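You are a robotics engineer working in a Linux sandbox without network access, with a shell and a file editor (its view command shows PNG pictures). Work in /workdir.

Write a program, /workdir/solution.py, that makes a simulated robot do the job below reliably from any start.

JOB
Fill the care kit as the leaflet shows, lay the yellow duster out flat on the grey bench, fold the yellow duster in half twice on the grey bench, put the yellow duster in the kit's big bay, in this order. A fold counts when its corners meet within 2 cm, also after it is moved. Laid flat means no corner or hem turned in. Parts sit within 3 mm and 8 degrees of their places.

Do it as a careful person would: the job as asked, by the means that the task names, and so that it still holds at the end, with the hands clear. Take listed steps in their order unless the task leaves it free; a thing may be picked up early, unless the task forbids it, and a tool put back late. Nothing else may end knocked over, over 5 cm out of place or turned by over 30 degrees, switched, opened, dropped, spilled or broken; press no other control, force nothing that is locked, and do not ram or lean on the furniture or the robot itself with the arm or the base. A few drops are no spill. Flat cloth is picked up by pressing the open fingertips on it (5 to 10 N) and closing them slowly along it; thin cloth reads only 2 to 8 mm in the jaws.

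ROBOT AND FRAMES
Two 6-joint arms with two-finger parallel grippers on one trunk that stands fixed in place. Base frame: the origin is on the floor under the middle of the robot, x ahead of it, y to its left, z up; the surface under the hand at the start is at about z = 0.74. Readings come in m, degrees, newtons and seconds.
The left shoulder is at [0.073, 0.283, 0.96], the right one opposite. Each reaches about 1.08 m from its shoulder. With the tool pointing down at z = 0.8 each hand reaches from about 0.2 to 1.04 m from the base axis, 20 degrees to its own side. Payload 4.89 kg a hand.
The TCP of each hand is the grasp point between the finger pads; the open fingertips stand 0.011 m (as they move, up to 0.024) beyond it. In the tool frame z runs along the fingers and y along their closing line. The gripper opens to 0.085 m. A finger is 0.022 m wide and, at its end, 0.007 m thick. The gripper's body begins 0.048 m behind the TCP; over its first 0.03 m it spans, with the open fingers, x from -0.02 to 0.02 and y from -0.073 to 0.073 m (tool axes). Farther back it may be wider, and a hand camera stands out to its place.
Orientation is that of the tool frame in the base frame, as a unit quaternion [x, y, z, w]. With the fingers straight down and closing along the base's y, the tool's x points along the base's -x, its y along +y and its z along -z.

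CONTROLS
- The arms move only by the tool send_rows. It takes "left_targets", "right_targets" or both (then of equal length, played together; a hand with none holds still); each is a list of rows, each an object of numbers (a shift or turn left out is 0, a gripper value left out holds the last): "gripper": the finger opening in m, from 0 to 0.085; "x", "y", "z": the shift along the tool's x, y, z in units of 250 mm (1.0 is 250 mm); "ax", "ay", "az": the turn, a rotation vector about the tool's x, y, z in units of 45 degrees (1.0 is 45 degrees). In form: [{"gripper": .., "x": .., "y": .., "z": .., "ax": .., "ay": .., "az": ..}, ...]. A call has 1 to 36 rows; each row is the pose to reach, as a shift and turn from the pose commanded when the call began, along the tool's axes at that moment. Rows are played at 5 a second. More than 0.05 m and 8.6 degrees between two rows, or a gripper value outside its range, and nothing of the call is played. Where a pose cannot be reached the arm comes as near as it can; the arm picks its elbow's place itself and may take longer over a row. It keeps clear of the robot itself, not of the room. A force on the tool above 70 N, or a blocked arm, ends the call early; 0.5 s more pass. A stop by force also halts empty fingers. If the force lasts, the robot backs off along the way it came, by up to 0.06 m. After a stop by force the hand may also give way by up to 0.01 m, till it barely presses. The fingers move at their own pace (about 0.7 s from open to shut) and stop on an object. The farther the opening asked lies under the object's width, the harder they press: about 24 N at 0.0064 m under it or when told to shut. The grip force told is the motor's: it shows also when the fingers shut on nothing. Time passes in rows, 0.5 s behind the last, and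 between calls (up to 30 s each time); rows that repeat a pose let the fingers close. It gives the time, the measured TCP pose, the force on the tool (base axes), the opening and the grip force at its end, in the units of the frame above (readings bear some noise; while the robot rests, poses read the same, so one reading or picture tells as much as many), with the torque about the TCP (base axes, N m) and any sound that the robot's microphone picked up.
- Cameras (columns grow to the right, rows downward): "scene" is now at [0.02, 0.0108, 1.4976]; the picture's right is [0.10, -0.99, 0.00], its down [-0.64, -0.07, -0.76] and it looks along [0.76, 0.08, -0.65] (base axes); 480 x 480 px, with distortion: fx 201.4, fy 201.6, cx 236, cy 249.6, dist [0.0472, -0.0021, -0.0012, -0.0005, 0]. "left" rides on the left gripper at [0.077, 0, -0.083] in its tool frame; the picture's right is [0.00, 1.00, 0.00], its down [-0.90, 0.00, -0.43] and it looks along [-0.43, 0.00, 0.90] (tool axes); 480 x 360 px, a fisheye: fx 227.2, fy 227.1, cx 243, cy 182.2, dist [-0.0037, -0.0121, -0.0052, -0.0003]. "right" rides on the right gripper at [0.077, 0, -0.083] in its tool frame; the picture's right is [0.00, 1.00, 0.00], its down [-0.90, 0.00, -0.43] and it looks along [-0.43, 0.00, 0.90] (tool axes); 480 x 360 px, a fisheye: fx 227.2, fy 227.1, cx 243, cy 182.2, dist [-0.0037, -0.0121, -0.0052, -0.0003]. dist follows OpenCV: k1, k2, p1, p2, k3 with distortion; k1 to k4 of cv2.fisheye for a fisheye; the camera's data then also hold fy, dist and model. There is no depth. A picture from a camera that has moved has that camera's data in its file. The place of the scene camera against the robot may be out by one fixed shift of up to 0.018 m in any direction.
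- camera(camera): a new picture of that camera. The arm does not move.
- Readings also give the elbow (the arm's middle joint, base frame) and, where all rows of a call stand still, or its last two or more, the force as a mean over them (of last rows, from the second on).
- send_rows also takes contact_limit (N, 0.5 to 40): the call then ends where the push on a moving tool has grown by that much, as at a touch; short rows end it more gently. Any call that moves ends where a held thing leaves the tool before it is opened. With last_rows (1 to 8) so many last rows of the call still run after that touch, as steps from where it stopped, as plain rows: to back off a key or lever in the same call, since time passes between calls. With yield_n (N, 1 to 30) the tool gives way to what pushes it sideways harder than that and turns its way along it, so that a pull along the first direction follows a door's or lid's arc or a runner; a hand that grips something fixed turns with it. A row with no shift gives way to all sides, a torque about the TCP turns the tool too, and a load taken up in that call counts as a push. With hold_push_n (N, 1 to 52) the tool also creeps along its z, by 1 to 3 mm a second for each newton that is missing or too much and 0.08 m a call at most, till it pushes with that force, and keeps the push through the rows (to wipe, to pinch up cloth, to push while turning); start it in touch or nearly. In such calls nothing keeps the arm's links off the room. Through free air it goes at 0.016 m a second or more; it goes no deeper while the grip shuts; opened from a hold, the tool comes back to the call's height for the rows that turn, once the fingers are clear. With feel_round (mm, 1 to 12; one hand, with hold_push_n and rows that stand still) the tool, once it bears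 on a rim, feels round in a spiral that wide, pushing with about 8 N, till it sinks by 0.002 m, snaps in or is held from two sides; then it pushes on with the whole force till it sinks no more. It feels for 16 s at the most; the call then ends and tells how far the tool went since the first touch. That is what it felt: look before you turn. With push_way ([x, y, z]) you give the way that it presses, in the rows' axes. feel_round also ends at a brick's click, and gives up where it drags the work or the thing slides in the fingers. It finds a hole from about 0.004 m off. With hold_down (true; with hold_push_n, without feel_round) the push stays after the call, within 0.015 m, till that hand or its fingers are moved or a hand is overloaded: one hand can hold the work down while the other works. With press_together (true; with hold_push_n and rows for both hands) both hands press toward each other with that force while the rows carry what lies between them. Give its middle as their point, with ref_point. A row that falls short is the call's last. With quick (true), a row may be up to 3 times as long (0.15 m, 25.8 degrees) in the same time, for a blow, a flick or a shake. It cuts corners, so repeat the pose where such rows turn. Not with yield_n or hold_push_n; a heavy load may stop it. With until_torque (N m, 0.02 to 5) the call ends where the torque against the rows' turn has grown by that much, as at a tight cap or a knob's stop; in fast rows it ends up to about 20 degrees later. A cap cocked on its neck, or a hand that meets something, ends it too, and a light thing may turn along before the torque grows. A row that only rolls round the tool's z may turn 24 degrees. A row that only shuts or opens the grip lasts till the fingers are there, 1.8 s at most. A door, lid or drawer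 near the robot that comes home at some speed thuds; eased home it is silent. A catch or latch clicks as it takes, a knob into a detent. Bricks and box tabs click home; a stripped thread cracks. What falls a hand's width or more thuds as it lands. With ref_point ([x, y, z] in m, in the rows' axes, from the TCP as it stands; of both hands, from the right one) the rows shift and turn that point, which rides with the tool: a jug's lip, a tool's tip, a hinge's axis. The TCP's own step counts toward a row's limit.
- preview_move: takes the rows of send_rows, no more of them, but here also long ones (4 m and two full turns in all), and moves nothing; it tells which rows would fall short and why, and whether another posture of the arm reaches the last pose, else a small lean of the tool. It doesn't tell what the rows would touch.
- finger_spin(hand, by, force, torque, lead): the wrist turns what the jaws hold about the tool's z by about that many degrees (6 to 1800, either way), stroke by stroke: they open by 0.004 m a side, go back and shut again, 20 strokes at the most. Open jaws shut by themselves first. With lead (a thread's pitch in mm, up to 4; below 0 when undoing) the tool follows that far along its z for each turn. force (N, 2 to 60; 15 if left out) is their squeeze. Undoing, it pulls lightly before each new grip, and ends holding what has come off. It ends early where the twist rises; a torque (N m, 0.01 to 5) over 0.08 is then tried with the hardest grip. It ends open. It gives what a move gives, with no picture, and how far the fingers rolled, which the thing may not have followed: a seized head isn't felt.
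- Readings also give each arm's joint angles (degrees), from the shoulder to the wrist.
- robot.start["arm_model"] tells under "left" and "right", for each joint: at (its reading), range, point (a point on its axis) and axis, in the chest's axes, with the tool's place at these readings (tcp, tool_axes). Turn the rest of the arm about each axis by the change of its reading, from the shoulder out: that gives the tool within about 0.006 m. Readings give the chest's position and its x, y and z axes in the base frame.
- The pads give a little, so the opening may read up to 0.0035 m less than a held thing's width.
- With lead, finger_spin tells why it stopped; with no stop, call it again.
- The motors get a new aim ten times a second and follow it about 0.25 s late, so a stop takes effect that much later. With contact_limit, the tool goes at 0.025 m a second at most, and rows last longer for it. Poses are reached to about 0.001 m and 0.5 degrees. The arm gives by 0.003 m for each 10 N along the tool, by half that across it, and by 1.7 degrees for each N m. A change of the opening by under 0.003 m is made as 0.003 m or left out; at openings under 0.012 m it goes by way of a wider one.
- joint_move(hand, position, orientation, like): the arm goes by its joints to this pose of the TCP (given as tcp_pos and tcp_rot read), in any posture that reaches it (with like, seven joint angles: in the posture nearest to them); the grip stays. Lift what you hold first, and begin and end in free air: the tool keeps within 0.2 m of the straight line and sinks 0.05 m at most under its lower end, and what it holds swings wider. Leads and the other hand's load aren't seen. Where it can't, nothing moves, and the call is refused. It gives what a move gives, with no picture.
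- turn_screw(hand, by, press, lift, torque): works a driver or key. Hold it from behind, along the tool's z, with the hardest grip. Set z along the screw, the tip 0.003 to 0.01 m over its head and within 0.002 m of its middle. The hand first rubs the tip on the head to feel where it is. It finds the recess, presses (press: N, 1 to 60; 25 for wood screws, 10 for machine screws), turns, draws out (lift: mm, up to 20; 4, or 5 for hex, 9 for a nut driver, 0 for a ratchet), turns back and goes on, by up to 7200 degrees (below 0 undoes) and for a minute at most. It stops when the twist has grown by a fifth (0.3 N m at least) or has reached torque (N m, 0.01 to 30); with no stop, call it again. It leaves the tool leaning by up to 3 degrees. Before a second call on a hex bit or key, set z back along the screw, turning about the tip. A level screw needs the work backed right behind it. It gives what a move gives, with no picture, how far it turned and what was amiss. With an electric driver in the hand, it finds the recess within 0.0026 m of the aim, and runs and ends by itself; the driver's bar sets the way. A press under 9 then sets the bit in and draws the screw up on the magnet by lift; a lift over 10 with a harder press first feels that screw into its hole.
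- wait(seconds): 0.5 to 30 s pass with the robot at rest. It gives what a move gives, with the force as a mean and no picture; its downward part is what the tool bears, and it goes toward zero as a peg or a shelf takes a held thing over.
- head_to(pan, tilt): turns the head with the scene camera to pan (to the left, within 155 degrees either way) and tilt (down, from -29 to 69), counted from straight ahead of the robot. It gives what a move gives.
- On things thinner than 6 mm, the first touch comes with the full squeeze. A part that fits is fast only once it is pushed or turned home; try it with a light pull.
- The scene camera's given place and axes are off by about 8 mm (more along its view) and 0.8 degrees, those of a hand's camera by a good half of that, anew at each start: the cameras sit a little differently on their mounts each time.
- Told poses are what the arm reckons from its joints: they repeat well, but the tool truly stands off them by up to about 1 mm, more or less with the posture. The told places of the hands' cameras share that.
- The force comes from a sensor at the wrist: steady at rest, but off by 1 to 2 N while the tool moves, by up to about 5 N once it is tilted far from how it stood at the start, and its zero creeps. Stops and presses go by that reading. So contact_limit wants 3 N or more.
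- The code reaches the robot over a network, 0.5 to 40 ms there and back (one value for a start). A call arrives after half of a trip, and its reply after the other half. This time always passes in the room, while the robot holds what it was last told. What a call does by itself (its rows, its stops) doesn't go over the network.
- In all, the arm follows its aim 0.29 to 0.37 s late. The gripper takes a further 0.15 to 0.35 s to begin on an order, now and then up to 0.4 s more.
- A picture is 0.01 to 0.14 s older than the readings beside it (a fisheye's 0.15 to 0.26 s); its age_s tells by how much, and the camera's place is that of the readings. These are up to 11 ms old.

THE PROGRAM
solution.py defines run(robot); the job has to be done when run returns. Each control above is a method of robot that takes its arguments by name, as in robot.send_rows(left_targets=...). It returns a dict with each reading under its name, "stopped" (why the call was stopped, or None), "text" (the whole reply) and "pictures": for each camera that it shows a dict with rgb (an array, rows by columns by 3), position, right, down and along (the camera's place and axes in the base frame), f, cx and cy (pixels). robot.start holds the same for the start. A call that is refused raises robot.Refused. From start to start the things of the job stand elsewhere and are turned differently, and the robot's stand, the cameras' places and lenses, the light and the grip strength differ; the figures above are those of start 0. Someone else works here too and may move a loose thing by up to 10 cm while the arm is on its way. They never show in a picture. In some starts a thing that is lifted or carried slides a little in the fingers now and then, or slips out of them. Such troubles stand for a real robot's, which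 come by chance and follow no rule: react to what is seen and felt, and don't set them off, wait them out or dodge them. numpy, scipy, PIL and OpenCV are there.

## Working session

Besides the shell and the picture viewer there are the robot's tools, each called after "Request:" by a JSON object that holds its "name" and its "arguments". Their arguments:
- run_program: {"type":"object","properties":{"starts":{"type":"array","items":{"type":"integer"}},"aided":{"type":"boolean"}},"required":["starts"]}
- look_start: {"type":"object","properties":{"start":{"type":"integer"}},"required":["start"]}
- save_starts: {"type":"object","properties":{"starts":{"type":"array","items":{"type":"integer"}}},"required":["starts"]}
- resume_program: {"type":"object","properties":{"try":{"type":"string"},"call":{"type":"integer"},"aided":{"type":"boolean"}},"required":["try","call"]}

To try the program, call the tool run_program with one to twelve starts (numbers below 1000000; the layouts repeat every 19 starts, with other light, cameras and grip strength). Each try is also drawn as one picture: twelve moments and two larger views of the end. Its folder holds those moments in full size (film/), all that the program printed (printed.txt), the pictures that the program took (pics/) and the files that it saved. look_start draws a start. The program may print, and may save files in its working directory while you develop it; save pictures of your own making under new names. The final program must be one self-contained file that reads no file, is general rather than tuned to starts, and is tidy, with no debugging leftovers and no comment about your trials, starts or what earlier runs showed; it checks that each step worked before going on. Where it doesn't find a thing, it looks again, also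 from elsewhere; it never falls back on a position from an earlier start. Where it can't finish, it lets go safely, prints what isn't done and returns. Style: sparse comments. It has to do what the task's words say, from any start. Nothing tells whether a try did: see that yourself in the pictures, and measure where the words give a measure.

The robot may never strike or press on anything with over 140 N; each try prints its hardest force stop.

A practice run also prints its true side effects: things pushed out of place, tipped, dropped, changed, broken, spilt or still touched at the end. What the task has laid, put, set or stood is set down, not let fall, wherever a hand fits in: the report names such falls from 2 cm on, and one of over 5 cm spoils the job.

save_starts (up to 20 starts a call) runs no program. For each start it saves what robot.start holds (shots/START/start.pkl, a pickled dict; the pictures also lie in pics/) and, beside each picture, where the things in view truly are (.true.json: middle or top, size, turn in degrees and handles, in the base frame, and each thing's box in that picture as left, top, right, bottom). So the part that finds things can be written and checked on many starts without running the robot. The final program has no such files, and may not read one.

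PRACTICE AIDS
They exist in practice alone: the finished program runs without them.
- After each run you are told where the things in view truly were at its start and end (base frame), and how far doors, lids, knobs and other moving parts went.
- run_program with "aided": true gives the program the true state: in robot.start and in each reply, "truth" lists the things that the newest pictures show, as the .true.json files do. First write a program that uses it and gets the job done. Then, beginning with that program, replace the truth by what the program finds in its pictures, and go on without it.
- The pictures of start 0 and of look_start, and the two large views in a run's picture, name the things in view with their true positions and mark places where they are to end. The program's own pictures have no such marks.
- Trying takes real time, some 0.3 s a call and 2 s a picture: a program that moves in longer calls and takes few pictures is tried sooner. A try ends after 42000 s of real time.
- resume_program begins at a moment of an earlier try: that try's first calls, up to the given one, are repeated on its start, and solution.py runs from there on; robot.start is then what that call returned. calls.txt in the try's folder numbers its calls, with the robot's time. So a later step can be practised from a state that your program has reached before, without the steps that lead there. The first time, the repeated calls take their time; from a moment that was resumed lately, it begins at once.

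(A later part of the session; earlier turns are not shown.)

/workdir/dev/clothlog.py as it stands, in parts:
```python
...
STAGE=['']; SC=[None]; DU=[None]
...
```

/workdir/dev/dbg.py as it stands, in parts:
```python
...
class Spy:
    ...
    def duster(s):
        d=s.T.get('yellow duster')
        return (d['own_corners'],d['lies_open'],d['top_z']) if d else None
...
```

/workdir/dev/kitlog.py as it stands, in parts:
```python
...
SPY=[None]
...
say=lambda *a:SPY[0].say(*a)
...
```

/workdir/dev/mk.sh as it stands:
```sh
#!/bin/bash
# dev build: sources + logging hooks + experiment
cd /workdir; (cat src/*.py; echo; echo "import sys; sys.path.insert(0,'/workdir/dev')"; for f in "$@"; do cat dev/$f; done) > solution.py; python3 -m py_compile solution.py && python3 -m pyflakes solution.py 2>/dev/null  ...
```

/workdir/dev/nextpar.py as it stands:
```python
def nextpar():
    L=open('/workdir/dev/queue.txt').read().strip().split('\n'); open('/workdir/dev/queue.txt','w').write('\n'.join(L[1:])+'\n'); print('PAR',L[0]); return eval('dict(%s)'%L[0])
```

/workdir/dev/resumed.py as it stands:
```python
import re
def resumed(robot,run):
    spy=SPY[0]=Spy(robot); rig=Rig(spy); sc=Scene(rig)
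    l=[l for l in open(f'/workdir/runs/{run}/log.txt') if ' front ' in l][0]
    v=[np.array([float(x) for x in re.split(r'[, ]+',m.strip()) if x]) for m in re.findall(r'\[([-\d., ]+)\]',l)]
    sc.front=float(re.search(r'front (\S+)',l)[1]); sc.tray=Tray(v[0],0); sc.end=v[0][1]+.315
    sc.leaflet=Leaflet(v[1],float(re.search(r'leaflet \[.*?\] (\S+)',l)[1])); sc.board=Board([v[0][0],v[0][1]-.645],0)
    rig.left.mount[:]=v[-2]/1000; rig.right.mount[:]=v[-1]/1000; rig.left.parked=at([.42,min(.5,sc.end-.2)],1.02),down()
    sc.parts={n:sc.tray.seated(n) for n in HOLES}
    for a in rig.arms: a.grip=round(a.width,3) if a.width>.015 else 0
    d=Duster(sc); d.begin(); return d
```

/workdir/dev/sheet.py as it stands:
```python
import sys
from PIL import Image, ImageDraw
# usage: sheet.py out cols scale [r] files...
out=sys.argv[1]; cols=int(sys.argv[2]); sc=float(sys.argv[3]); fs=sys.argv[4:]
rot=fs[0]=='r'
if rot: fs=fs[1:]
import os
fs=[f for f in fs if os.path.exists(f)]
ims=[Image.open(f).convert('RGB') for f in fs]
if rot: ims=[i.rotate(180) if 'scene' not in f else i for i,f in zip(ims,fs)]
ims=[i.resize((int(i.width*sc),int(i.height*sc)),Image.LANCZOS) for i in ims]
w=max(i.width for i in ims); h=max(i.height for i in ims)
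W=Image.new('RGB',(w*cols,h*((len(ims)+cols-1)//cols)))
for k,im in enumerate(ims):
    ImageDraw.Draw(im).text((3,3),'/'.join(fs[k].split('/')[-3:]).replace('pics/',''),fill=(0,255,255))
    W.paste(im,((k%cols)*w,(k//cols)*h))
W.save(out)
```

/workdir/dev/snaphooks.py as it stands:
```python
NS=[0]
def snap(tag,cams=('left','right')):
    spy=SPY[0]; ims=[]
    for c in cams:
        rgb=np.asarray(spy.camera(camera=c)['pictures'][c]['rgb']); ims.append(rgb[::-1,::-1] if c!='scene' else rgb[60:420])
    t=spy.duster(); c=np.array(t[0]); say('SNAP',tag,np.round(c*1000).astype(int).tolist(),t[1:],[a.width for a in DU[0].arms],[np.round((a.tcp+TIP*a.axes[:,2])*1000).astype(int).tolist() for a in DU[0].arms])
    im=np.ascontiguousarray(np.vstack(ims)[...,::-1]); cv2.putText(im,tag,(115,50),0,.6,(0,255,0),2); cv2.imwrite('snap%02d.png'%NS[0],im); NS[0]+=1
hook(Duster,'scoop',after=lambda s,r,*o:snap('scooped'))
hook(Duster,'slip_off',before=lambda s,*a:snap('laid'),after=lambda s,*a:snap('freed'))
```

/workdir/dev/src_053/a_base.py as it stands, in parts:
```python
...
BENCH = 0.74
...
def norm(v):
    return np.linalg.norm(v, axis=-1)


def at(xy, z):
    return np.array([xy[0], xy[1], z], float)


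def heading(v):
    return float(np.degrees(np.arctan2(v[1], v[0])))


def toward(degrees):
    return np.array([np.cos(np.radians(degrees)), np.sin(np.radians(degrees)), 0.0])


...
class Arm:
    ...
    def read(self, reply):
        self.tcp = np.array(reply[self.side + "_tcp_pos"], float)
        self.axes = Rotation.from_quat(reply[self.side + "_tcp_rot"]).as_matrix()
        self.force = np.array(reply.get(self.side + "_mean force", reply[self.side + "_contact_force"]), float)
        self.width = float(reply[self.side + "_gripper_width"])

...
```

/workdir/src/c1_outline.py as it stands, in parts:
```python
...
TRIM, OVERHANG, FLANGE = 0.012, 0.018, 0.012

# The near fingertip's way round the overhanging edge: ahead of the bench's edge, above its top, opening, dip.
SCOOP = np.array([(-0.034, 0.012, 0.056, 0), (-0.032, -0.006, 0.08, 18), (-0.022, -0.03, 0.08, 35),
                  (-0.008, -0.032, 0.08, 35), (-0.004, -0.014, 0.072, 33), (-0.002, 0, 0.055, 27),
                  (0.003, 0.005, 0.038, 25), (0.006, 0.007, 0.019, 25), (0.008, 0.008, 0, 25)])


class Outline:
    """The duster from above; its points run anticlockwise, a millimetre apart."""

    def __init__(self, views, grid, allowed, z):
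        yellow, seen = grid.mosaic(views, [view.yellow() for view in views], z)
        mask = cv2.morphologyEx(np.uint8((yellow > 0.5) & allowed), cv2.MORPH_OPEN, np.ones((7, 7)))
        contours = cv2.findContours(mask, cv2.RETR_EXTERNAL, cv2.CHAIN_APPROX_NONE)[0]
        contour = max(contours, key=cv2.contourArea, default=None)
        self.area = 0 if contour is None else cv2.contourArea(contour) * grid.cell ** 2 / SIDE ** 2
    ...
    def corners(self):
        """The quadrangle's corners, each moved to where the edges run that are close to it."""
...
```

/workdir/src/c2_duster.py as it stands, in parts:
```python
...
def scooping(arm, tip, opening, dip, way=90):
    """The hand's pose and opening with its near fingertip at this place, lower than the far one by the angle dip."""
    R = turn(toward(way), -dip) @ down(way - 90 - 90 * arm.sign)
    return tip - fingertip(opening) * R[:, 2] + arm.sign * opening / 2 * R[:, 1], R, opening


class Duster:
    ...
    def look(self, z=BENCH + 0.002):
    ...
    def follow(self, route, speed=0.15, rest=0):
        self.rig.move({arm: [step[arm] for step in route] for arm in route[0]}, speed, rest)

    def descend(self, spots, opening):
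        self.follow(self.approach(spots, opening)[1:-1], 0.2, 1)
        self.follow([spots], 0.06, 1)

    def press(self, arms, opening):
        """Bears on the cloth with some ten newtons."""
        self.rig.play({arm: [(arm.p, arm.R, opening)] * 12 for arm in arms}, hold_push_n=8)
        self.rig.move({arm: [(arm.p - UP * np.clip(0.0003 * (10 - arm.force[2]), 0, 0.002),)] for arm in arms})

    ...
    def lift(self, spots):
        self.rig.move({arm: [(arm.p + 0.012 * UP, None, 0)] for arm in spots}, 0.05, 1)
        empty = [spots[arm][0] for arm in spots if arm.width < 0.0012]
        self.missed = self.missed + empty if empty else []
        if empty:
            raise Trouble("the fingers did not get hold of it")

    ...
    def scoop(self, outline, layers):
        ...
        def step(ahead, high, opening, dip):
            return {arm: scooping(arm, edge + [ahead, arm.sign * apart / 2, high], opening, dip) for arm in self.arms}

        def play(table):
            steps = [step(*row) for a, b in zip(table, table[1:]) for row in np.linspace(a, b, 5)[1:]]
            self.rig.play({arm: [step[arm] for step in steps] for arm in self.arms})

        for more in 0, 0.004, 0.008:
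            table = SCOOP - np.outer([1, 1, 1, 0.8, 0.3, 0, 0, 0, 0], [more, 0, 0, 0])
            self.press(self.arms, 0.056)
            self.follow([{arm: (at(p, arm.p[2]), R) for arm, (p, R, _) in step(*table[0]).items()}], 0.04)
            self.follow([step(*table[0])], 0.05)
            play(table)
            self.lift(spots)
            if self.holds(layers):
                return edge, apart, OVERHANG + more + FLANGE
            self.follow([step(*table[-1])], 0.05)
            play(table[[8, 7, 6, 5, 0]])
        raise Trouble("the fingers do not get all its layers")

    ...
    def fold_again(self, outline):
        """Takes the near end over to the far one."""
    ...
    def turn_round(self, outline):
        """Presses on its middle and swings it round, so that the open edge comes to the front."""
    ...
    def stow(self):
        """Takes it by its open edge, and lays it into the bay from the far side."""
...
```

View /workdir/dev/a.png

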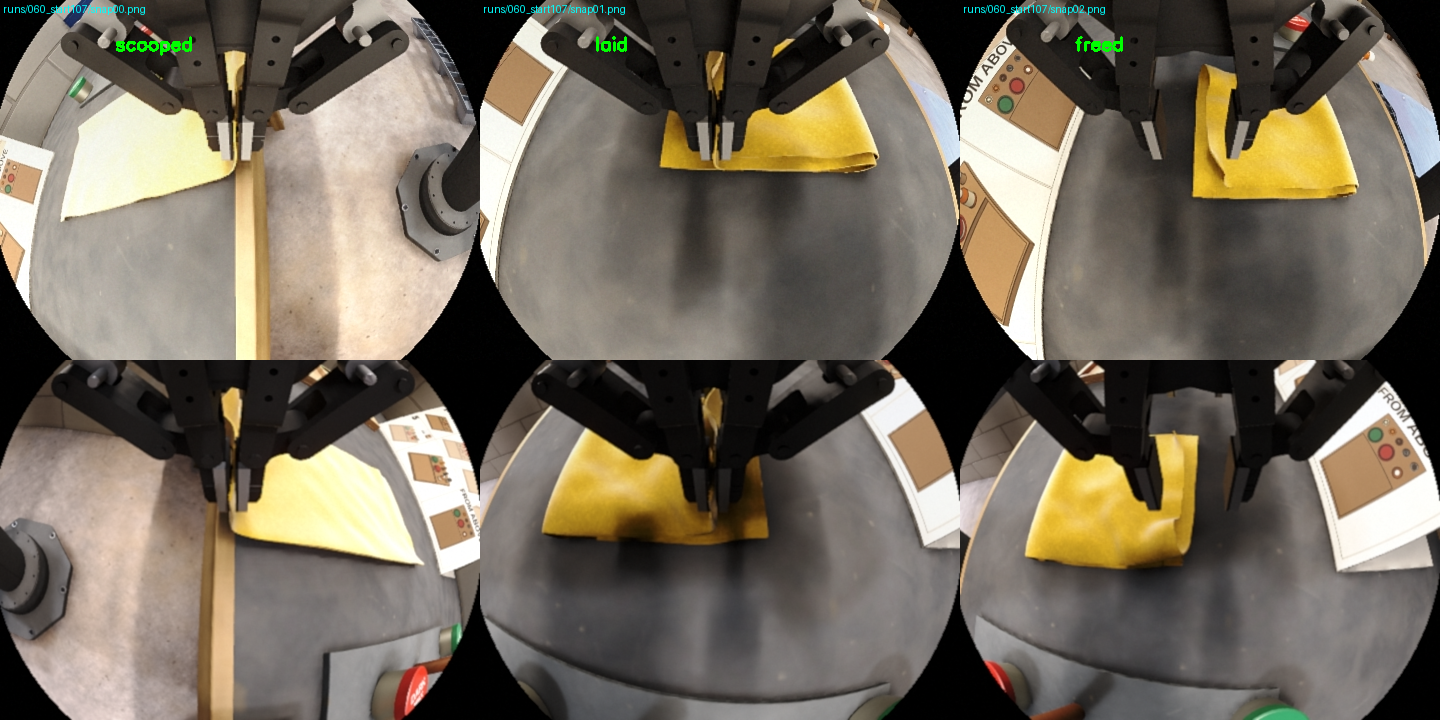

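```bash
cd /workdir && cat > dev/exp27.py <<'EOF'
from nextpar import nextpar
@quiet
def run(robot):
    global SCOOP,OVERHANG
    P=nextpar(); d=resumed(robot,P['run']); STAGE[0]='fold'
    o=d.look(BENCH+P.get('z',.004)); self=d
    a,b,c,e=o.corners(); apart,way=norm(a-b)-.032,heading(a-b)
    middle=at((a+b)/2-.016*toward(way-90),BENCH+.009)
    spots={arm:scooping(arm,middle+arm.sign*apart/2*toward(way),.056,0,way)[:2] for arm in d.arms}
    d.descend(spots,.056); edge=at([d.front-TRIM,middle[1]],BENCH); say('edge',edge)
    step=lambda ahead,high,opening,dip:{arm:scooping(arm,edge+[ahead,arm.sign*apart/2,high],opening,dip) for arm in d.arms}
    table=np.array(P.get('t',SCOOP))
    d.press(d.arms,.056); snap('pressed')
    d.follow([{arm:(at(p,arm.p[2]),R) for arm,(p,R,_) in step(*table[0]).items()}],.04); snap('drawn')
    d.follow([step(*table[0])],.05)
    for k,(u,v) in enumerate(zip(table,table[1:])):
        steps=[step(*row) for row in np.linspace(u,v,5)[1:]]
        d.rig.play({arm:[s[arm] for s in steps] for arm in d.arms}); snap('row%d'%(k+1))
    d.lift(spots); snap('lifted')
EOF
echo "run='060_start107'" > dev/queue.txt; dev/mk.sh kitlog.py clothlog.py snaphooks.py resumed.py exp27.py
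```

```text
(no output)
```

Request:
{"name": "resume_program", "arguments": {"try": "060_start107", "call": 84, "aided": true}}

```text
start 107: the program ran to its end; ended at 237 s after 40 calls; force stops 0; side effects: duster is still touched; picture: runs/061_start107/film.png
truly, at the start (base frame, m): green wax tin middle [0.908, -0.16, 0.766], turned 33.0 degrees; red wax tin middle [0.697, -0.173, 0.766], turned 14.0 degrees; oil bottle middle [0.554, -0.174, 0.757], turned -93.0 degrees; cream filler stick middle [0.66, -0.286, 0.783], turned -92.0 degrees; orange filler stick middle [0.682, -0.233, 0.783], turned -92.0 degrees; brown filler stick middle [0.77, -0.166, 0.783], turned -92.0 degrees; black filler stick middle [0.758, -0.228, 0.783], turned -92.0 degrees; round wax brush middle [0.82, -0.233, 0.788], turned -114.0 degrees; yellow duster middle [0.669, 0.15, 0.76], its own corners [[0.712, 0.197, 0.741], [0.767, 0.139, 0.741], [0.623, 0.169, 0.782], [0.61, 0.225, 0.741]], 20% lying open; grey bench top [0.895, 0.11, 0.74], turned -90.0 degrees; kit's big bay top [0.694, 0.435, 0.746], turned -90.0 degrees; care kit tray middle [0.755, 0.435, 0.751], turned -90.0 degrees; polish parts board middle [0.768, -0.228, 0.744], turned -92.0 degrees
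truly, at the end (base frame, m): green wax tin middle [0.908, -0.16, 0.766], turned 33.0 degrees; red wax tin middle [0.697, -0.173, 0.766], turned 14.0 degrees; oil bottle middle [0.554, -0.174, 0.757], turned -93.0 degrees; cream filler stick middle [0.66, -0.286, 0.783], turned -92.0 degrees; orange filler stick middle [0.682, -0.233, 0.783], turned -92.0 degrees; brown filler stick middle [0.77, -0.166, 0.783], turned -92.0 degrees; black filler stick middle [0.758, -0.228, 0.783], turned -92.0 degrees; round wax brush middle [0.82, -0.233, 0.788], turned -114.0 degrees; yellow duster middle [0.676, 0.036, 0.746], its own corners [[0.834, 0.11, 0.741], [0.829, 0.119, 0.741], [0.533, 0.104, 0.783], [0.546, 0.1, 0.758]], 49% lying open; grey bench top [0.895, 0.11, 0.74], turned -90.0 degrees; polish parts board middle [0.768, -0.228, 0.744], turned -92.0 degrees; care kit tray middle [0.755, 0.435, 0.751], turned -90.0 degrees
```

```bash
cd /workdir && cat runs/061_start107/log.txt | cut -c1-250; cat > dev/zs.py <<'EOF'
import sys,glob,cv2,numpy as np
# zoomed sheet of snaps: run cam(0/1) cols
fs=sorted(glob.glob(f'/workdir/runs/{sys.argv[1]}/snap*.png')); k=int(sys.argv[2]); cols=int(sys.argv[3])
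if sys.argv[4:]: fs=[fs[int(i)] for i in sys.argv[4:]]
ims=[]
for f in fs:
    im=cv2.imread(f); c=cv2.resize(im[360*k+30:360*k+230,150:330],None,fx=2,fy=2,interpolation=cv2.INTER_CUBIC); cv2.putText(c,f[-6:-4],(5,20),0,.6,(0,255,0),2); ims.append(c)
while len(ims)%cols: ims.append(ims[0]*0)
cv2.imwrite('/workdir/dev/a.png',np.vstack([np.hstack(ims[i:i+cols]) for i in range(0,len(ims),cols)]))
EOF
python3 dev/zs.py 061_start107 0 4
```

```text
PAR run='060_start107'
[3 212s 3r] LOOK fold area 0.51 open 0.51 whole 1 sides [157.2, 320.0, 157.2, 319.4] flaw [0] true [10.8, 316.0, 10.6, 317.0, 320.2, 313.2] top 0.756 
      CORNERS [[890, 102, 741], [886, 112, 741], [570, 112, 743], [573, 102, 741]] quad [[571, 113], [568, -44], [888, -46], [890, 112]]
[5 218s 10r] edge [0.543  0.0337 0.74  ]
[6 221s 22r]   pinch z [0.7615 0.7605] [0.0572, 0.0572] [[0.9, 1.8, 6.0], [0.3, -0.6, 6.1]]
[9 222s 26r] SNAP pressed [[890, 102, 741], [886, 112, 741], [570, 112, 743], [573, 102, 741]] (0.5, 0.755) [0.0572, 0.0572] [[584, 96, 737], [582, -29, 736]]
[12 223s 35r] SNAP drawn [[847, 105, 741], [842, 115, 741], [526, 111, 739], [535, 101, 729]] (0.52, 0.755) [0.0572, 0.0572] [[537, 96, 738], [537, -29, 737]]
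[16 226s 45r] SNAP row1 [[844, 106, 741], [839, 115, 741], [525, 112, 736], [534, 102, 727]] (0.53, 0.755) [0.0804, 0.08] [[550, 96, 732], [550, -29, 732]]
[19 227s 51r] SNAP row2 [[844, 106, 741], [839, 115, 741], [525, 112, 736], [534, 102, 727]] (0.53, 0.755) [0.0804, 0.08] [[558, 97, 720], [559, -29, 721]]
[22 229s 56r] SNAP row3 [[844, 106, 741], [839, 115, 741], [524, 112, 736], [534, 102, 727]] (0.53, 0.755) [0.0804, 0.08] [[572, 96, 718], [573, -29, 718]]
[25 230s 63r] SNAP row4 [[844, 106, 741], [839, 115, 741], [524, 112, 741], [534, 102, 728]] (0.53, 0.755) [0.074, 0.0724] [[572, 97, 734], [573, -29, 735]]
[28 232s 70r] SNAP row5 [[844, 106, 741], [839, 115, 741], [530, 110, 762], [538, 102, 745]] (0.52, 0.768) [0.0552, 0.0548] [[565, 97, 745], [566, -28, 745]]
[31 233s 77r] SNAP row6 [[844, 106, 741], [839, 115, 741], [538, 109, 769], [545, 101, 753]] (0.51, 0.773) [0.0376, 0.0376] [[562, 96, 748], [562, -29, 749]]
[34 235s 84r] SNAP row7 [[844, 106, 741], [839, 115, 741], [539, 107, 770], [546, 101, 753]] (0.51, 0.771) [0.0176, 0.0176] [[556, 97, 748], [556, -29, 748]]
[37 236s 93r] SNAP row8 [[835, 110, 741], [830, 119, 741], [533, 104, 771], [546, 100, 746]] (0.49, 0.773) [0.0084, 0.0024] [[549, 96, 745], [550, -29, 746]]
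[40 237s 101r] SNAP lifted [[834, 110, 741], [829, 119, 741], [533, 104, 783], [546, 100, 758]] (0.49, 0.783) [0.0084, 0.0024] [[549, 96, 757], [549, -29, 757]]
```

View /workdir/dev/a.png

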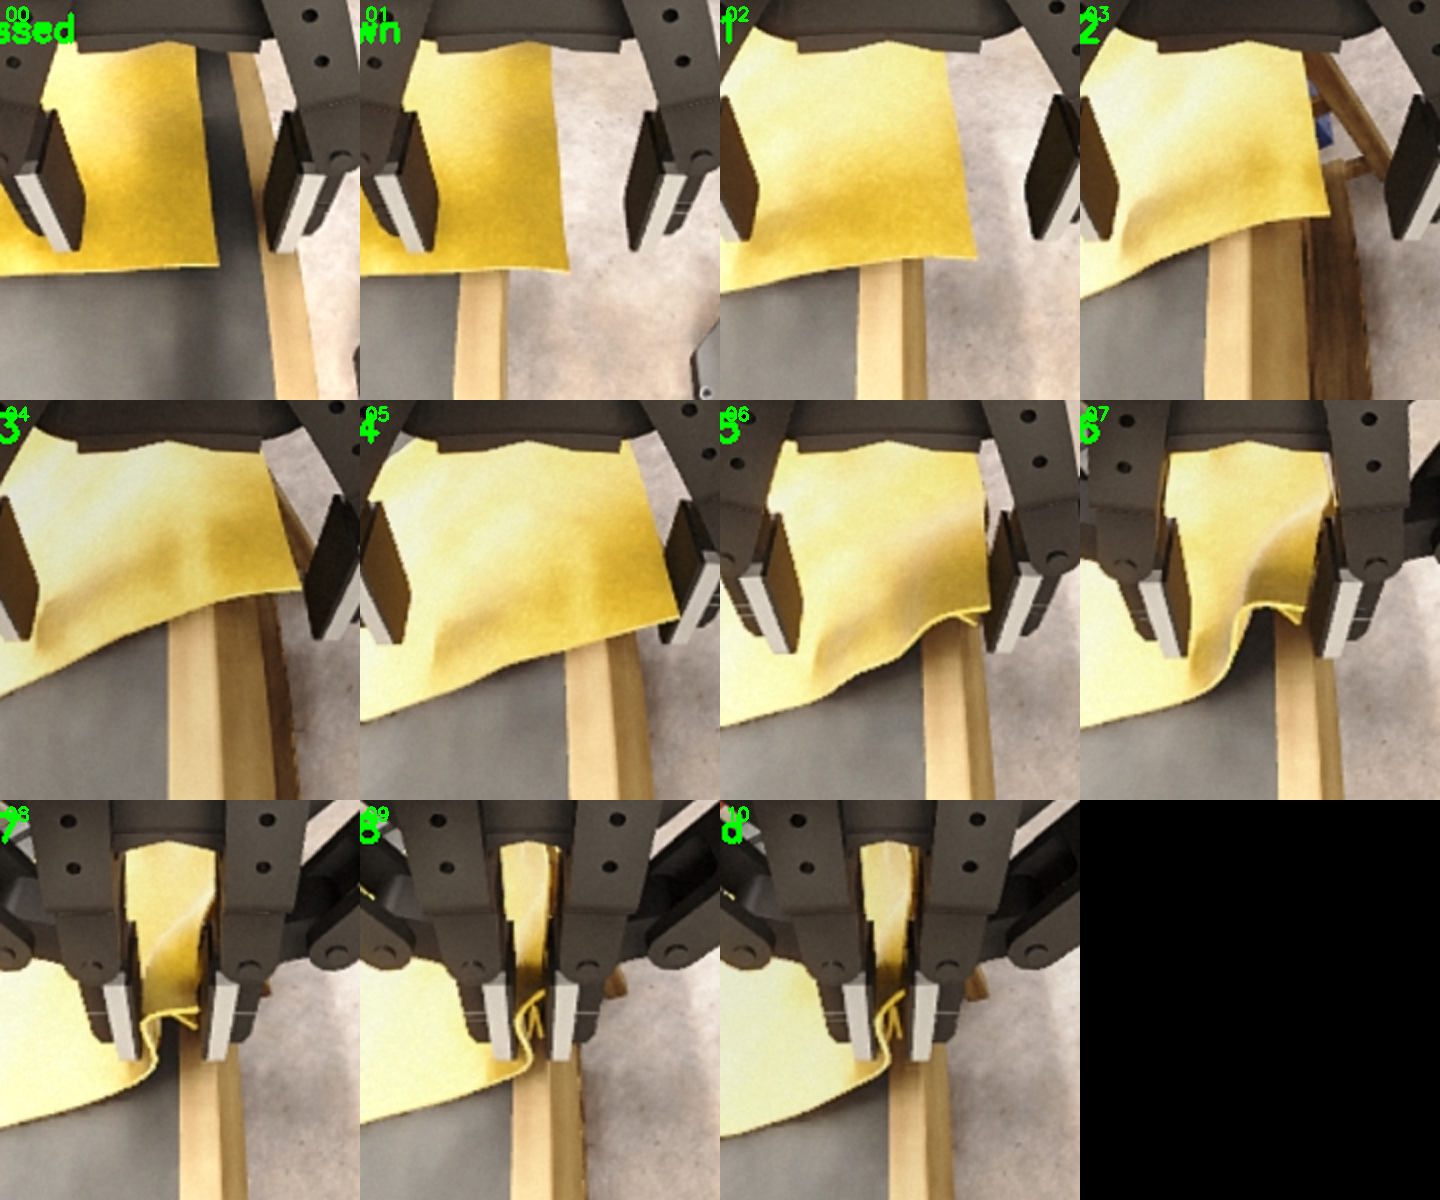

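```bash
cd /workdir && cat > dev/queue.txt <<'EOF'
run='060_start107',t=[(-0.034,0.012,0.056,0),(-0.032,-0.006,0.08,18),(-0.022,-0.03,0.08,35),(-0.008,-0.032,0.08,35),(-0.004,-0.014,0.08,35),(-0.004,0.004,0.076,35),(-0.002,0.018,0.06,35),(0.006,0.016,0.04,35),(0.011,0.011,0.02,33),(0.013,0.009,0,30)]
run='060_start107',t=[(-0.034,0.012,0.056,0),(-0.032,-0.006,0.08,20),(-0.022,-0.03,0.08,45),(-0.006,-0.032,0.08,55),(-0.002,-0.014,0.07,55),(-0.003,0.002,0.06,55),(-0.002,0.014,0.045,55),(0.006,0.012,0.03,55),(0.011,0.01,0.015,50),(0.012,0.009,0,45)]
EOF
```

```text
(no output)
```

Request:
{"name": "resume_program", "arguments": {"try": "060_start107", "call": 84, "aided": true}}

```text
start 107: the program ran to its end; ended at 239 s after 43 calls; force stops 0; side effects: duster is still touched; picture: runs/062_start107/film.png
truly, at the start (base frame, m): green wax tin middle [0.908, -0.16, 0.766], turned 33.0 degrees; red wax tin middle [0.697, -0.173, 0.766], turned 14.0 degrees; oil bottle middle [0.554, -0.174, 0.757], turned -93.0 degrees; cream filler stick middle [0.66, -0.286, 0.783], turned -92.0 degrees; orange filler stick middle [0.682, -0.233, 0.783], turned -92.0 degrees; brown filler stick middle [0.77, -0.166, 0.783], turned -92.0 degrees; black filler stick middle [0.758, -0.228, 0.783], turned -92.0 degrees; round wax brush middle [0.82, -0.233, 0.788], turned -114.0 degrees; yellow duster middle [0.669, 0.15, 0.76], its own corners [[0.712, 0.197, 0.741], [0.767, 0.139, 0.741], [0.623, 0.169, 0.782], [0.61, 0.225, 0.741]], 20% lying open; grey bench top [0.895, 0.11, 0.74], turned -90.0 degrees; kit's big bay top [0.694, 0.435, 0.746], turned -90.0 degrees; care kit tray middle [0.755, 0.435, 0.751], turned -90.0 degrees; polish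 parts board middle [0.768, -0.228, 0.744], turned -92.0 degrees
truly, at the end (base frame, m): green wax tin middle [0.908, -0.16, 0.766], turned 33.0 degrees; red wax tin middle [0.697, -0.173, 0.766], turned 14.0 degrees; oil bottle middle [0.554, -0.174, 0.757], turned -93.0 degrees; cream filler stick middle [0.66, -0.286, 0.783], turned -92.0 degrees; orange filler stick middle [0.682, -0.233, 0.783], turned -92.0 degrees; brown filler stick middle [0.77, -0.166, 0.783], turned -92.0 degrees; black filler stick middle [0.758, -0.228, 0.783], turned -92.0 degrees; round wax brush middle [0.82, -0.233, 0.788], turned -114.0 degrees; yellow duster middle [0.684, 0.036, 0.746], its own corners [[0.843, 0.107, 0.741], [0.838, 0.117, 0.741], [0.539, 0.105, 0.785], [0.542, 0.097, 0.778]], 50% lying open; grey bench top [0.895, 0.11, 0.74], turned -90.0 degrees; polish parts board middle [0.768, -0.228, 0.744], turned -92.0 degrees; care kit tray middle [0.755, 0.435, 0.751], turned -90.0 degrees
```

Request:
{"name": "resume_program", "arguments": {"try": "060_start107", "call": 84, "aided": true}}

```text
start 107: the program ran to its end; ended at 240 s after 43 calls; force stops 0; side effects: duster is still touched; picture: runs/063_start107/film.png
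truly, at the start (base frame, m): green wax tin middle [0.908, -0.16, 0.766], turned 33.0 degrees; red wax tin middle [0.697, -0.173, 0.766], turned 14.0 degrees; oil bottle middle [0.554, -0.174, 0.757], turned -93.0 degrees; cream filler stick middle [0.66, -0.286, 0.783], turned -92.0 degrees; orange filler stick middle [0.682, -0.233, 0.783], turned -92.0 degrees; brown filler stick middle [0.77, -0.166, 0.783], turned -92.0 degrees; black filler stick middle [0.758, -0.228, 0.783], turned -92.0 degrees; round wax brush middle [0.82, -0.233, 0.788], turned -114.0 degrees; yellow duster middle [0.669, 0.15, 0.76], its own corners [[0.712, 0.197, 0.741], [0.767, 0.139, 0.741], [0.623, 0.169, 0.782], [0.61, 0.225, 0.741]], 20% lying open; grey bench top [0.895, 0.11, 0.74], turned -90.0 degrees; kit's big bay top [0.694, 0.435, 0.746], turned -90.0 degrees; care kit tray middle [0.755, 0.435, 0.751], turned -90.0 degrees; polish parts board middle [0.768, -0.228, 0.744], turned -92.0 degrees
truly, at the end (base frame, m): green wax tin middle [0.908, -0.16, 0.766], turned 33.0 degrees; red wax tin middle [0.697, -0.173, 0.766], turned 14.0 degrees; oil bottle middle [0.554, -0.174, 0.757], turned -93.0 degrees; orange filler stick middle [0.682, -0.233, 0.783], turned -92.0 degrees; brown filler stick middle [0.77, -0.166, 0.783], turned -92.0 degrees; black filler stick middle [0.758, -0.228, 0.783], turned -92.0 degrees; round wax brush middle [0.82, -0.233, 0.788], turned -114.0 degrees; yellow duster middle [0.685, 0.035, 0.746], its own corners [[0.844, 0.107, 0.741], [0.84, 0.116, 0.741], [0.534, 0.109, 0.777], [0.537, 0.099, 0.773]], 51% lying open; grey bench top [0.895, 0.11, 0.74], turned -90.0 degrees; polish parts board middle [0.768, -0.228, 0.744],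 turned -92.0 degrees; care kit tray middle [0.755, 0.435, 0.751], turned -90.0 degrees
```

```bash
cd /workdir && for r in 062 063; do cat runs/${r}_start107/log.txt | cut -c1-200 | tail -n +6; done; python3 dev/zs.py 062_start107 0 6 5 6 7 8 9 11; cp dev/a.png dev/b.png; python3 dev/zs.py 063_start107 0 6 5 6 7 8 9 11; python3 dev/sheet.py dev/a.png 1 0.75 dev/b.png dev/a.png
```

```text
[9 222s 27r] SNAP pressed [[890, 102, 741], [886, 112, 741], [570, 112, 743], [573, 102, 741]] (0.5, 0.755) [0.0572, 0.0576] [[584, 96, 737], [582, -28, 736]]
[12 223s 36r] SNAP drawn [[847, 108, 741], [843, 117, 741], [526, 111, 741], [531, 101, 735]] (0.52, 0.755) [0.0572, 0.0572] [[538, 96, 738], [539, -29, 736]]
[16 226s 47r] SNAP row1 [[845, 108, 741], [840, 117, 741], [525, 112, 736], [535, 102, 727]] (0.52, 0.755) [0.0804, 0.08] [[551, 97, 732], [552, -29, 733]]
[19 227s 52r] SNAP row2 [[845, 108, 741], [840, 117, 741], [525, 112, 736], [535, 102, 727]] (0.52, 0.755) [0.0804, 0.08] [[559, 97, 720], [559, -28, 721]]
[22 229s 58r] SNAP row3 [[845, 108, 741], [840, 117, 741], [525, 112, 736], [535, 102, 727]] (0.52, 0.755) [0.0804, 0.08] [[573, 97, 717], [573, -29, 718]]
[25 230s 65r] SNAP row4 [[845, 108, 741], [840, 117, 741], [526, 112, 740], [535, 102, 728]] (0.53, 0.755) [0.0804, 0.08] [[577, 97, 735], [577, -28, 735]]
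[28 232s 71r] SNAP row5 [[845, 108, 741], [840, 117, 741], [529, 109, 764], [535, 102, 748]] (0.52, 0.768) [0.076, 0.0772] [[574, 96, 753], [575, -28, 754]]
[31 233s 77r] SNAP row6 [[845, 108, 741], [840, 117, 741], [534, 108, 770], [535, 100, 762]] (0.51, 0.776) [0.0596, 0.06] [[568, 96, 766], [568, -29, 767]]
[34 235s 84r] SNAP row7 [[845, 108, 741], [840, 117, 741], [542, 105, 776], [540, 98, 766]] (0.51, 0.776) [0.04, 0.0396] [[565, 96, 762], [566, -29, 763]]
[37 236s 92r] SNAP row8 [[845, 108, 741], [840, 117, 741], [543, 103, 778], [543, 97, 769]] (0.5, 0.778) [0.0204, 0.0204] [[561, 97, 753], [561, -28, 753]]
[40 238s 101r] SNAP row9 [[844, 108, 741], [839, 117, 741], [540, 105, 775], [542, 97, 768]] (0.5, 0.775) [0.0024, 0.0032] [[555, 97, 747], [556, -29, 748]]
[43 239s 110r] SNAP lifted [[843, 107, 741], [838, 117, 741], [539, 105, 785], [542, 97, 778]] (0.5, 0.785) [0.0024, 0.0028] [[555, 96, 757], [555, -29, 758]]
[9 222s 25r] SNAP pressed [[890, 102, 741], [886, 112, 741], [570, 112, 743], [573, 102, 741]] (0.51, 0.755) [0.0572, 0.0572] [[584, 96, 737], [582, -29, 736]]
[12 223s 36r] SNAP drawn [[847, 106, 741], [843, 116, 741], [526, 111, 741], [535, 102, 729]] (0.52, 0.755) [0.0572, 0.0572] [[537, 96, 738], [538, -28, 736]]
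[16 226s 46r] SNAP row1 [[845, 107, 741], [840, 116, 741], [525, 112, 736], [535, 102, 727]] (0.53, 0.755) [0.0804, 0.08] [[550, 97, 733], [551, -28, 734]]
[19 228s 48r] SNAP row2 [[845, 107, 741], [840, 116, 741], [525, 112, 736], [535, 102, 727]] (0.53, 0.755) [0.0804, 0.08] [[556, 97, 726], [556, -28, 727]]
[22 229s 50r] SNAP row3 [[845, 107, 741], [840, 116, 741], [525, 112, 736], [535, 102, 727]] (0.53, 0.755) [0.0804, 0.08] [[568, 97, 730], [568, -29, 730]]
[25 230s 54r] SNAP row4 [[845, 107, 741], [840, 116, 741], [525, 112, 736], [535, 102, 727]] (0.53, 0.755) [0.07, 0.07] [[566, 97, 745], [566, -29, 747]]
[28 232s 61r] SNAP row5 [[845, 107, 741], [840, 116, 741], [527, 111, 756], [534, 101, 742]] (0.53, 0.76) [0.06, 0.0592] [[560, 97, 760], [560, -29, 760]]
[31 234s 68r] SNAP row6 [[845, 107, 741], [840, 116, 741], [529, 110, 763], [532, 101, 757]] (0.52, 0.771) [0.0448, 0.0448] [[555, 96, 767], [555, -28, 768]]
[34 235s 75r] SNAP row7 [[845, 107, 741], [840, 116, 741], [532, 109, 766], [534, 100, 759]] (0.52, 0.772) [0.03, 0.0304] [[557, 97, 760], [557, -29, 761]]
[37 237s 82r] SNAP row8 [[845, 107, 741], [840, 116, 741], [536, 108, 770], [536, 99, 762]] (0.51, 0.771) [0.0148, 0.0148] [[557, 97, 752], [557, -29, 753]]
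[40 238s 91r] SNAP row9 [[845, 107, 741], [840, 116, 741], [534, 109, 767], [537, 99, 762]] (0.51, 0.767) [0.0028, 0.0028] [[554, 97, 747], [554, -29, 747]]
[43 240s 100r] SNAP lifted [[844, 107, 741], [840, 116, 741], [534, 109, 777], [537, 99, 773]] (0.51, 0.777) [0.0028, 0.0028] [[554, 96, 757], [553, -29, 757]]
```

View /workdir/dev/a.png

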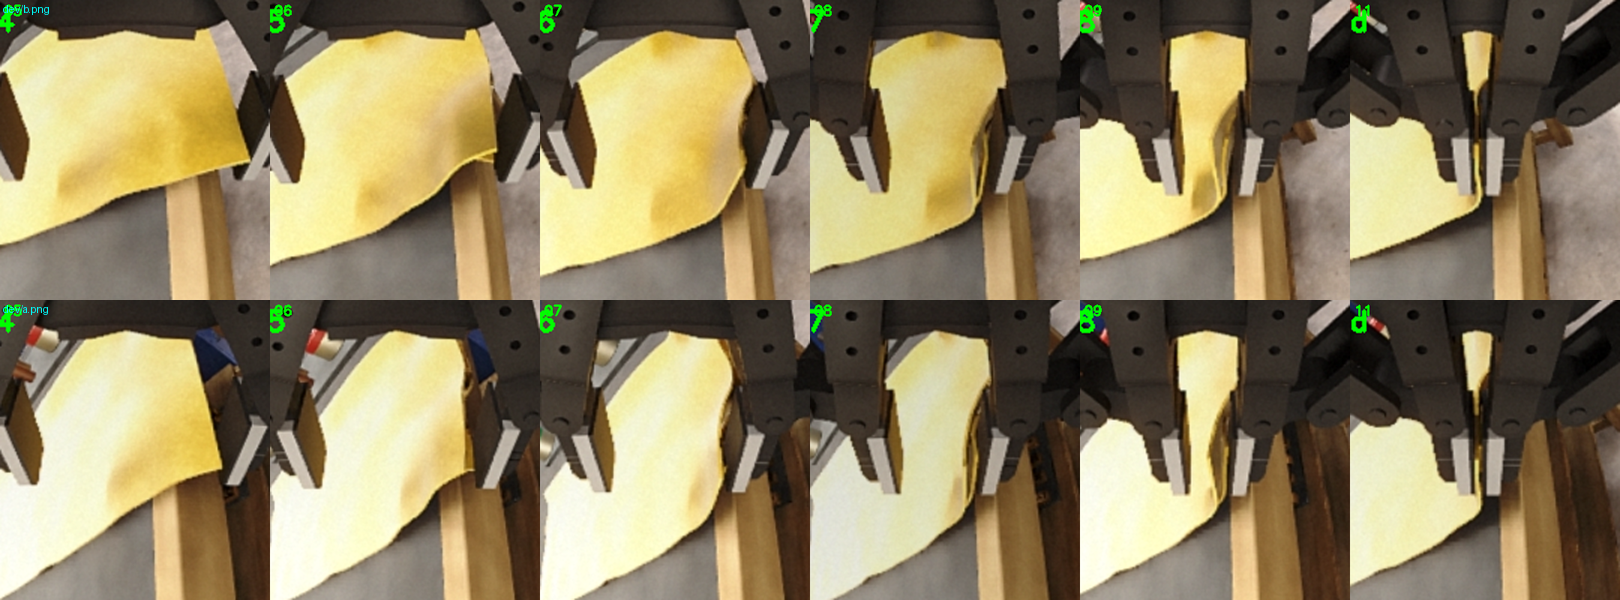

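```bash
cd /workdir && python3 - <<'EOF'
import re
p='src/c1_outline.py'; s=open(p).read()
old=s[s.index("# The near fingertip's way round"):s.index("class Outline")]
new='''# The near fingertip's way round the overhanging edge: ahead of the bench's edge, above its top, opening, dip.
# It lifts the drooping layers straight before it slides in under them.
SCOOP = np.array([(-0.034, 0.012, 0.056, 0), (-0.032, -0.006, 0.08, 18), (-0.022, -0.03, 0.08, 35),
                  (-0.008, -0.032, 0.08, 35), (-0.003, -0.014, 0.08, 35), (-0.003, 0.004, 0.076, 35),
                  (-0.002, 0.019, 0.06, 35), (0.006, 0.016, 0.04, 35), (0.011, 0.011, 0.02, 33), (0.013, 0.009, 0, 30)])


'''
open(p,'w').write(s.replace(old,new))
p='src/c2_duster.py'; s=open(p).read()
s=s.replace("np.outer([1, 1, 1, 0.8, 0.3, 0, 0, 0, 0], [more, 0, 0, 0])","np.outer([1, 1, 1, 0.5, 0, 0, 0, 0, 0, 0], [more, 0, 0, 0])")
s=s.replace("play(table[[8, 7, 6, 5, 0]])","play(table[[9, 8, 7, 5, 0]])")
open(p,'w').write(s)
EOF
cat > dev/exp28.py <<'EOF'
from nextpar import nextpar
@quiet
def run(robot):
    global SCOOP,OVERHANG
    P=nextpar(); d=resumed(robot,P['run']); STAGE[0]='fold'
    if 't' in P: SCOOP=np.array(P['t'])
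    h=d.holds
    def holds(l):
        r=h(l)
        if not r: snap('missed')
        return r
    d.holds=holds; ck=d.check
    def check(*a):
        try: ck(*a)
        except Trouble as t: say('CHECK FAILS',t)
    d.check=check
    if not P.get('packet'):
        o=d.look(BENCH+.004); t=np.array(SPY[0].duster()[0]); d.loose=1 if t[:,1].mean()>o.middle[1] else -1
        d.turn_round(d.fold_again(o))
    d.stow(); say('ALL DONE')
EOF
cat > dev/queue.txt <<'EOF'
run='060_start107'
run='060_start104',packet=1
run='060_start103',packet=1
run='060_start105'
run='060_start101'
EOF
dev/mk.sh kitlog.py clothlog.py snaphooks.py resumed.py exp28.py; sed -n 30,40p runs/060_start104/log.txt | cut -c1-100 >/dev/null; grep -n "LOOK stow" -A14 runs/060_start104/log.txt | cut -c1-160 | head -8
```

```text
43:[120 284s 1196r] LOOK stow area 0.26 open 0.27 whole 1 sides [159.5, 160.1, 162.7, 162.8] flaw [0] true [10.7, 11.0, 7.5, 9.8, 11.6, 5.4] top 0.76 
44-      CORNERS [[496, 66, 741], [503, 73, 745], [493, 77, 743], [500, 75, 741]] quad [[492, 78], [497, -81], [657, -80], [655, 83]]
45-[123 293s 1224r]   pinch z [0.7631 0.7619] [0.0568, 0.0568] [[-0.5, 1.0, 6.0], [0.2, -1.0, 6.2]]
46-[131 314s 1363r]   pinch z [0.7636 0.7624] [0.0563, 0.0557] [[0.1, 0.6, 6.0], [0.3, -1.1, 6.0]]
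47-[139 333s 1488r]   pinch z [0.7639 0.7628] [0.0557, 0.0557] [[-0.2, 0.7, 6.2], [0.2, -0.7, 6.1]]
48-[146 346s 1574r] SNAP scooped [[445, 67, 766], [440, 79, 784], [445, 75, 764], [446, 74, 766]] (0.22, 0.785) [0.0049, 0.0133] [[450, 62, 756], [450, -66, 756
49-[151 358s 1673r] SNAP laid [[558, 354, 768], [560, 365, 788], [558, 362, 769], [558, 360, 768]] (0.2, 0.79) [0.0049, 0.0119] [[559, 349, 758], [561, 222, 758
50-[156 367s 1726r] SNAP freed [[518, 353, 753], [530, 364, 768], [521, 362, 757], [523, 360, 756]] (0.25, 0.769) [0.0357, 0.036] [[508, 348, 820], [510, 222, 8
```

Request:
{"name": "resume_program", "arguments": {"try": "060_start107", "call": 84, "aided": true}}

```text
start 107: the program ran to its end; ended at 337 s after 64 calls; force stops 0; side effects: none; picture: runs/064_start107/film.png
truly, at the start (base frame, m): green wax tin middle [0.908, -0.16, 0.766], turned 33.0 degrees; red wax tin middle [0.697, -0.173, 0.766], turned 14.0 degrees; oil bottle middle [0.554, -0.174, 0.757], turned -93.0 degrees; cream filler stick middle [0.66, -0.286, 0.783], turned -92.0 degrees; orange filler stick middle [0.682, -0.233, 0.783], turned -92.0 degrees; brown filler stick middle [0.77, -0.166, 0.783], turned -92.0 degrees; black filler stick middle [0.758, -0.228, 0.783], turned -92.0 degrees; round wax brush middle [0.82, -0.233, 0.788], turned -114.0 degrees; yellow duster middle [0.669, 0.15, 0.76], its own corners [[0.712, 0.197, 0.741], [0.767, 0.139, 0.741], [0.623, 0.169, 0.782], [0.61, 0.225, 0.741]], 20% lying open; grey bench top [0.895, 0.11, 0.74], turned -90.0 degrees; kit's big bay top [0.694, 0.435, 0.746], turned -90.0 degrees; care kit tray middle [0.755, 0.435, 0.751], turned -90.0 degrees; polish parts board middle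 [0.768, -0.228, 0.744], turned -92.0 degrees
truly, at the end (base frame, m): green wax tin middle [0.908, -0.16, 0.766], turned 33.0 degrees; red wax tin middle [0.697, -0.173, 0.766], turned 14.0 degrees; oil bottle middle [0.554, -0.174, 0.757], turned -93.0 degrees; cream filler stick middle [0.66, -0.286, 0.783], turned -92.0 degrees; orange filler stick middle [0.682, -0.233, 0.783], turned -92.0 degrees; brown filler stick middle [0.77, -0.166, 0.783], turned -92.0 degrees; black filler stick middle [0.758, -0.228, 0.783], turned -92.0 degrees; round wax brush middle [0.82, -0.233, 0.788], turned -114.0 degrees; yellow duster middle [0.703, 0.436, 0.75], its own corners [[0.631, 0.365, 0.747], [0.635, 0.359, 0.747], [0.629, 0.359, 0.749], [0.634, 0.362, 0.757]], 27% lying open; grey bench top [0.895, 0.11, 0.74], turned -90.0 degrees; kit's big bay top [0.694, 0.435, 0.746], turned -90.0 degrees; care kit tray middle [0.755, 0.435, 0.751], turned -90.0 degrees
```

Request:
{"name": "resume_program", "arguments": {"try": "060_start104", "call": 120, "aided": true}}

```text
start 104: the program ran to its end; ended at 310 s after 15 calls; force stops 0; side effects: duster is still touched; picture: runs/065_start104/film.png
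truly, at the start (base frame, m): green wax tin middle [0.76, -0.415, 0.766], turned 0.0 degrees; red wax tin middle [0.51, -0.291, 0.766], turned -68.0 degrees; oil bottle middle [0.752, -0.339, 0.79], turned -177.0 degrees; cream filler stick middle [0.533, -0.435, 0.783], turned -85.0 degrees; orange filler stick middle [0.548, -0.379, 0.783], turned -85.0 degrees; brown filler stick middle [0.626, -0.302, 0.783], turned -85.0 degrees; black filler stick middle [0.622, -0.365, 0.783], turned -85.0 degrees; round wax brush middle [0.681, -0.296, 0.788], turned -171.0 degrees; yellow duster middle [0.623, -0.025, 0.763], its own corners [[0.66, 0.036, 0.741], [0.718, -0.036, 0.742], [0.592, -0.006, 0.794], [0.532, 0.024, 0.742]], 18% lying open; grey bench top [0.795, -0.04, 0.74], turned -90.0 degrees; kit's big bay top [0.594, 0.285, 0.746], turned -90.0 degrees; polish parts board middle [0.632, -0.364, 0.744], turned -85.0 degrees; care kit tray middle [0.655, 0.285, 0.751], turned -90.0 degrees
truly, at the end (base frame, m): green wax tin middle [0.76, -0.415, 0.766], turned 0.0 degrees; red wax tin middle [0.51, -0.291, 0.766], turned -68.0 degrees; oil bottle middle [0.752, -0.339, 0.79], turned -177.0 degrees; brown filler stick middle [0.626, -0.302, 0.783], turned -85.0 degrees; round wax brush middle [0.681, -0.296, 0.788], turned -171.0 degrees; yellow duster middle [0.504, -0.003, 0.747], its own corners [[0.448, 0.06, 0.759], [0.445, 0.067, 0.77], [0.442, 0.072, 0.773], [0.449, 0.07, 0.759]], 24% lying open; grey bench top [0.795, -0.04, 0.74], turned -90.0 degrees; kit's big bay top [0.594, 0.285, 0.746], turned -90.0 degrees; care kit tray middle [0.655, 0.285, 0.751], turned -90.0 degrees; polish parts board middle [0.632, -0.364, 0.744], turned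 -85.0 degrees
```

Request:
{"name": "resume_program", "arguments": {"try": "060_start103", "call": 136, "aided": true}}

```text
start 103: the program ran to its end; ended at 372 s after 15 calls; force stops 0; side effects: duster is still touched; picture: runs/066_start103/film.png
truly, at the start (base frame, m): green wax tin middle [0.798, -0.359, 0.766], turned 40.0 degrees; red wax tin middle [0.527, -0.306, 0.766], turned -83.0 degrees; oil bottle middle [0.595, -0.258, 0.79], turned -162.0 degrees; cream filler stick middle [0.571, -0.386, 0.783], turned -88.0 degrees; orange filler stick middle [0.589, -0.331, 0.783], turned -88.0 degrees; brown filler stick middle [0.671, -0.257, 0.783], turned -88.0 degrees; black filler stick middle [0.663, -0.32, 0.783], turned -88.0 degrees; round wax brush middle [0.492, -0.362, 0.78], turned 65.0 degrees; yellow duster middle [0.574, 0.037, 0.761], its own corners [[0.627, 0.062, 0.741], [0.672, -0.006, 0.741], [0.542, 0.08, 0.784], [0.516, 0.113, 0.741]], 20% lying open; grey bench top [0.795, 0.01, 0.74], turned -90.0 degrees; kit's big bay top [0.594, 0.335, 0.746], turned -90.0 degrees; polish parts board middle [0.673, -0.319, 0.744], turned -88.0 degrees; care kit tray middle [0.655, 0.335, 0.751], turned -90.0 degrees
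truly, at the end (base frame, m): green wax tin middle [0.798, -0.359, 0.766], turned 40.0 degrees; red wax tin middle [0.527, -0.306, 0.766], turned -83.0 degrees; oil bottle middle [0.595, -0.258, 0.79], turned -162.0 degrees; orange filler stick middle [0.589, -0.331, 0.783], turned -88.0 degrees; brown filler stick middle [0.671, -0.257, 0.783], turned -88.0 degrees; black filler stick middle [0.663, -0.32, 0.783], turned -88.0 degrees; yellow duster middle [0.507, -0.009, 0.746], its own corners [[0.443, -0.08, 0.772], [0.448, -0.072, 0.762], [0.448, -0.063, 0.762], [0.446, -0.076, 0.769]], 25% lying open; grey bench top [0.795, 0.01, 0.74], turned -90.0 degrees; polish parts board middle [0.673, -0.319, 0.744], turned -88.0 degrees; care kit tray middle [0.655, 0.335, 0.751], turned -90.0 degrees
```

Request:
{"name": "resume_program", "arguments": {"try": "060_start105", "call": 144, "aided": true}}

```text
start 105: the program ran to its end; ended at 517 s after 64 calls; force stops 0; side effects: none; picture: runs/067_start105/film.png
truly, at the start (base frame, m): green wax tin middle [0.633, -0.327, 0.766], turned 154.0 degrees; red wax tin middle [0.395, -0.347, 0.763], turned 18.0 degrees; oil bottle middle [0.602, -0.246, 0.79], turned -179.0 degrees; cream filler stick middle [0.457, -0.381, 0.783], turned -86.0 degrees; orange filler stick middle [0.473, -0.325, 0.783], turned -86.0 degrees; brown filler stick middle [0.552, -0.249, 0.783], turned -86.0 degrees; black filler stick middle [0.547, -0.312, 0.783], turned -86.0 degrees; round wax brush middle [0.745, -0.252, 0.753], turned -85.0 degrees; yellow duster middle [0.538, -0.035, 0.762], its own corners [[0.598, 0.028, 0.741], [0.641, -0.07, 0.745], [0.504, -0.014, 0.798], [0.517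, 0.04, 0.744]], 21% lying open; grey bench top [0.695, 0.01, 0.74], turned -90.0 degrees; kit's big bay top [0.494, 0.335, 0.746], turned -90.0 degrees; care kit tray middle [0.555, 0.335, 0.751], turned -90.0 degrees; care kit leaflet middle [0.852, 0.115, 0.873], turned -94.0 degrees; polish parts board middle [0.557, -0.311, 0.744], turned -86.0 degrees
truly, at the end (base frame, m): green wax tin middle [0.633, -0.327, 0.766], turned 154.0 degrees; red wax tin middle [0.395, -0.347, 0.763], turned 18.0 degrees; oil bottle middle [0.602, -0.246, 0.79], turned -179.0 degrees; cream filler stick middle [0.457, -0.381, 0.783], turned -86.0 degrees; orange filler stick middle [0.473, -0.325, 0.783], turned -86.0 degrees; brown filler stick middle [0.552, -0.249, 0.783], turned -86.0 degrees; black filler stick middle [0.547, -0.312, 0.783], turned -86.0 degrees; round wax brush middle [0.745, -0.252, 0.753], turned -85.0 degrees; yellow duster middle [0.496, 0.323, 0.75], its own corners [[0.426, 0.257, 0.765], [0.413, 0.261, 0.747], [0.415, 0.26, 0.748], [0.417, 0.257, 0.761]], 27% lying open; grey bench top [0.695, 0.01, 0.74], turned -90.0 degrees; kit's big bay top [0.494, 0.335, 0.746], turned -90.0 degrees; care kit tray middle [0.555, 0.335, 0.751], turned -90.0 degrees; care kit leaflet middle [0.852, 0.115, 0.873], turned -94.0 degrees
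```

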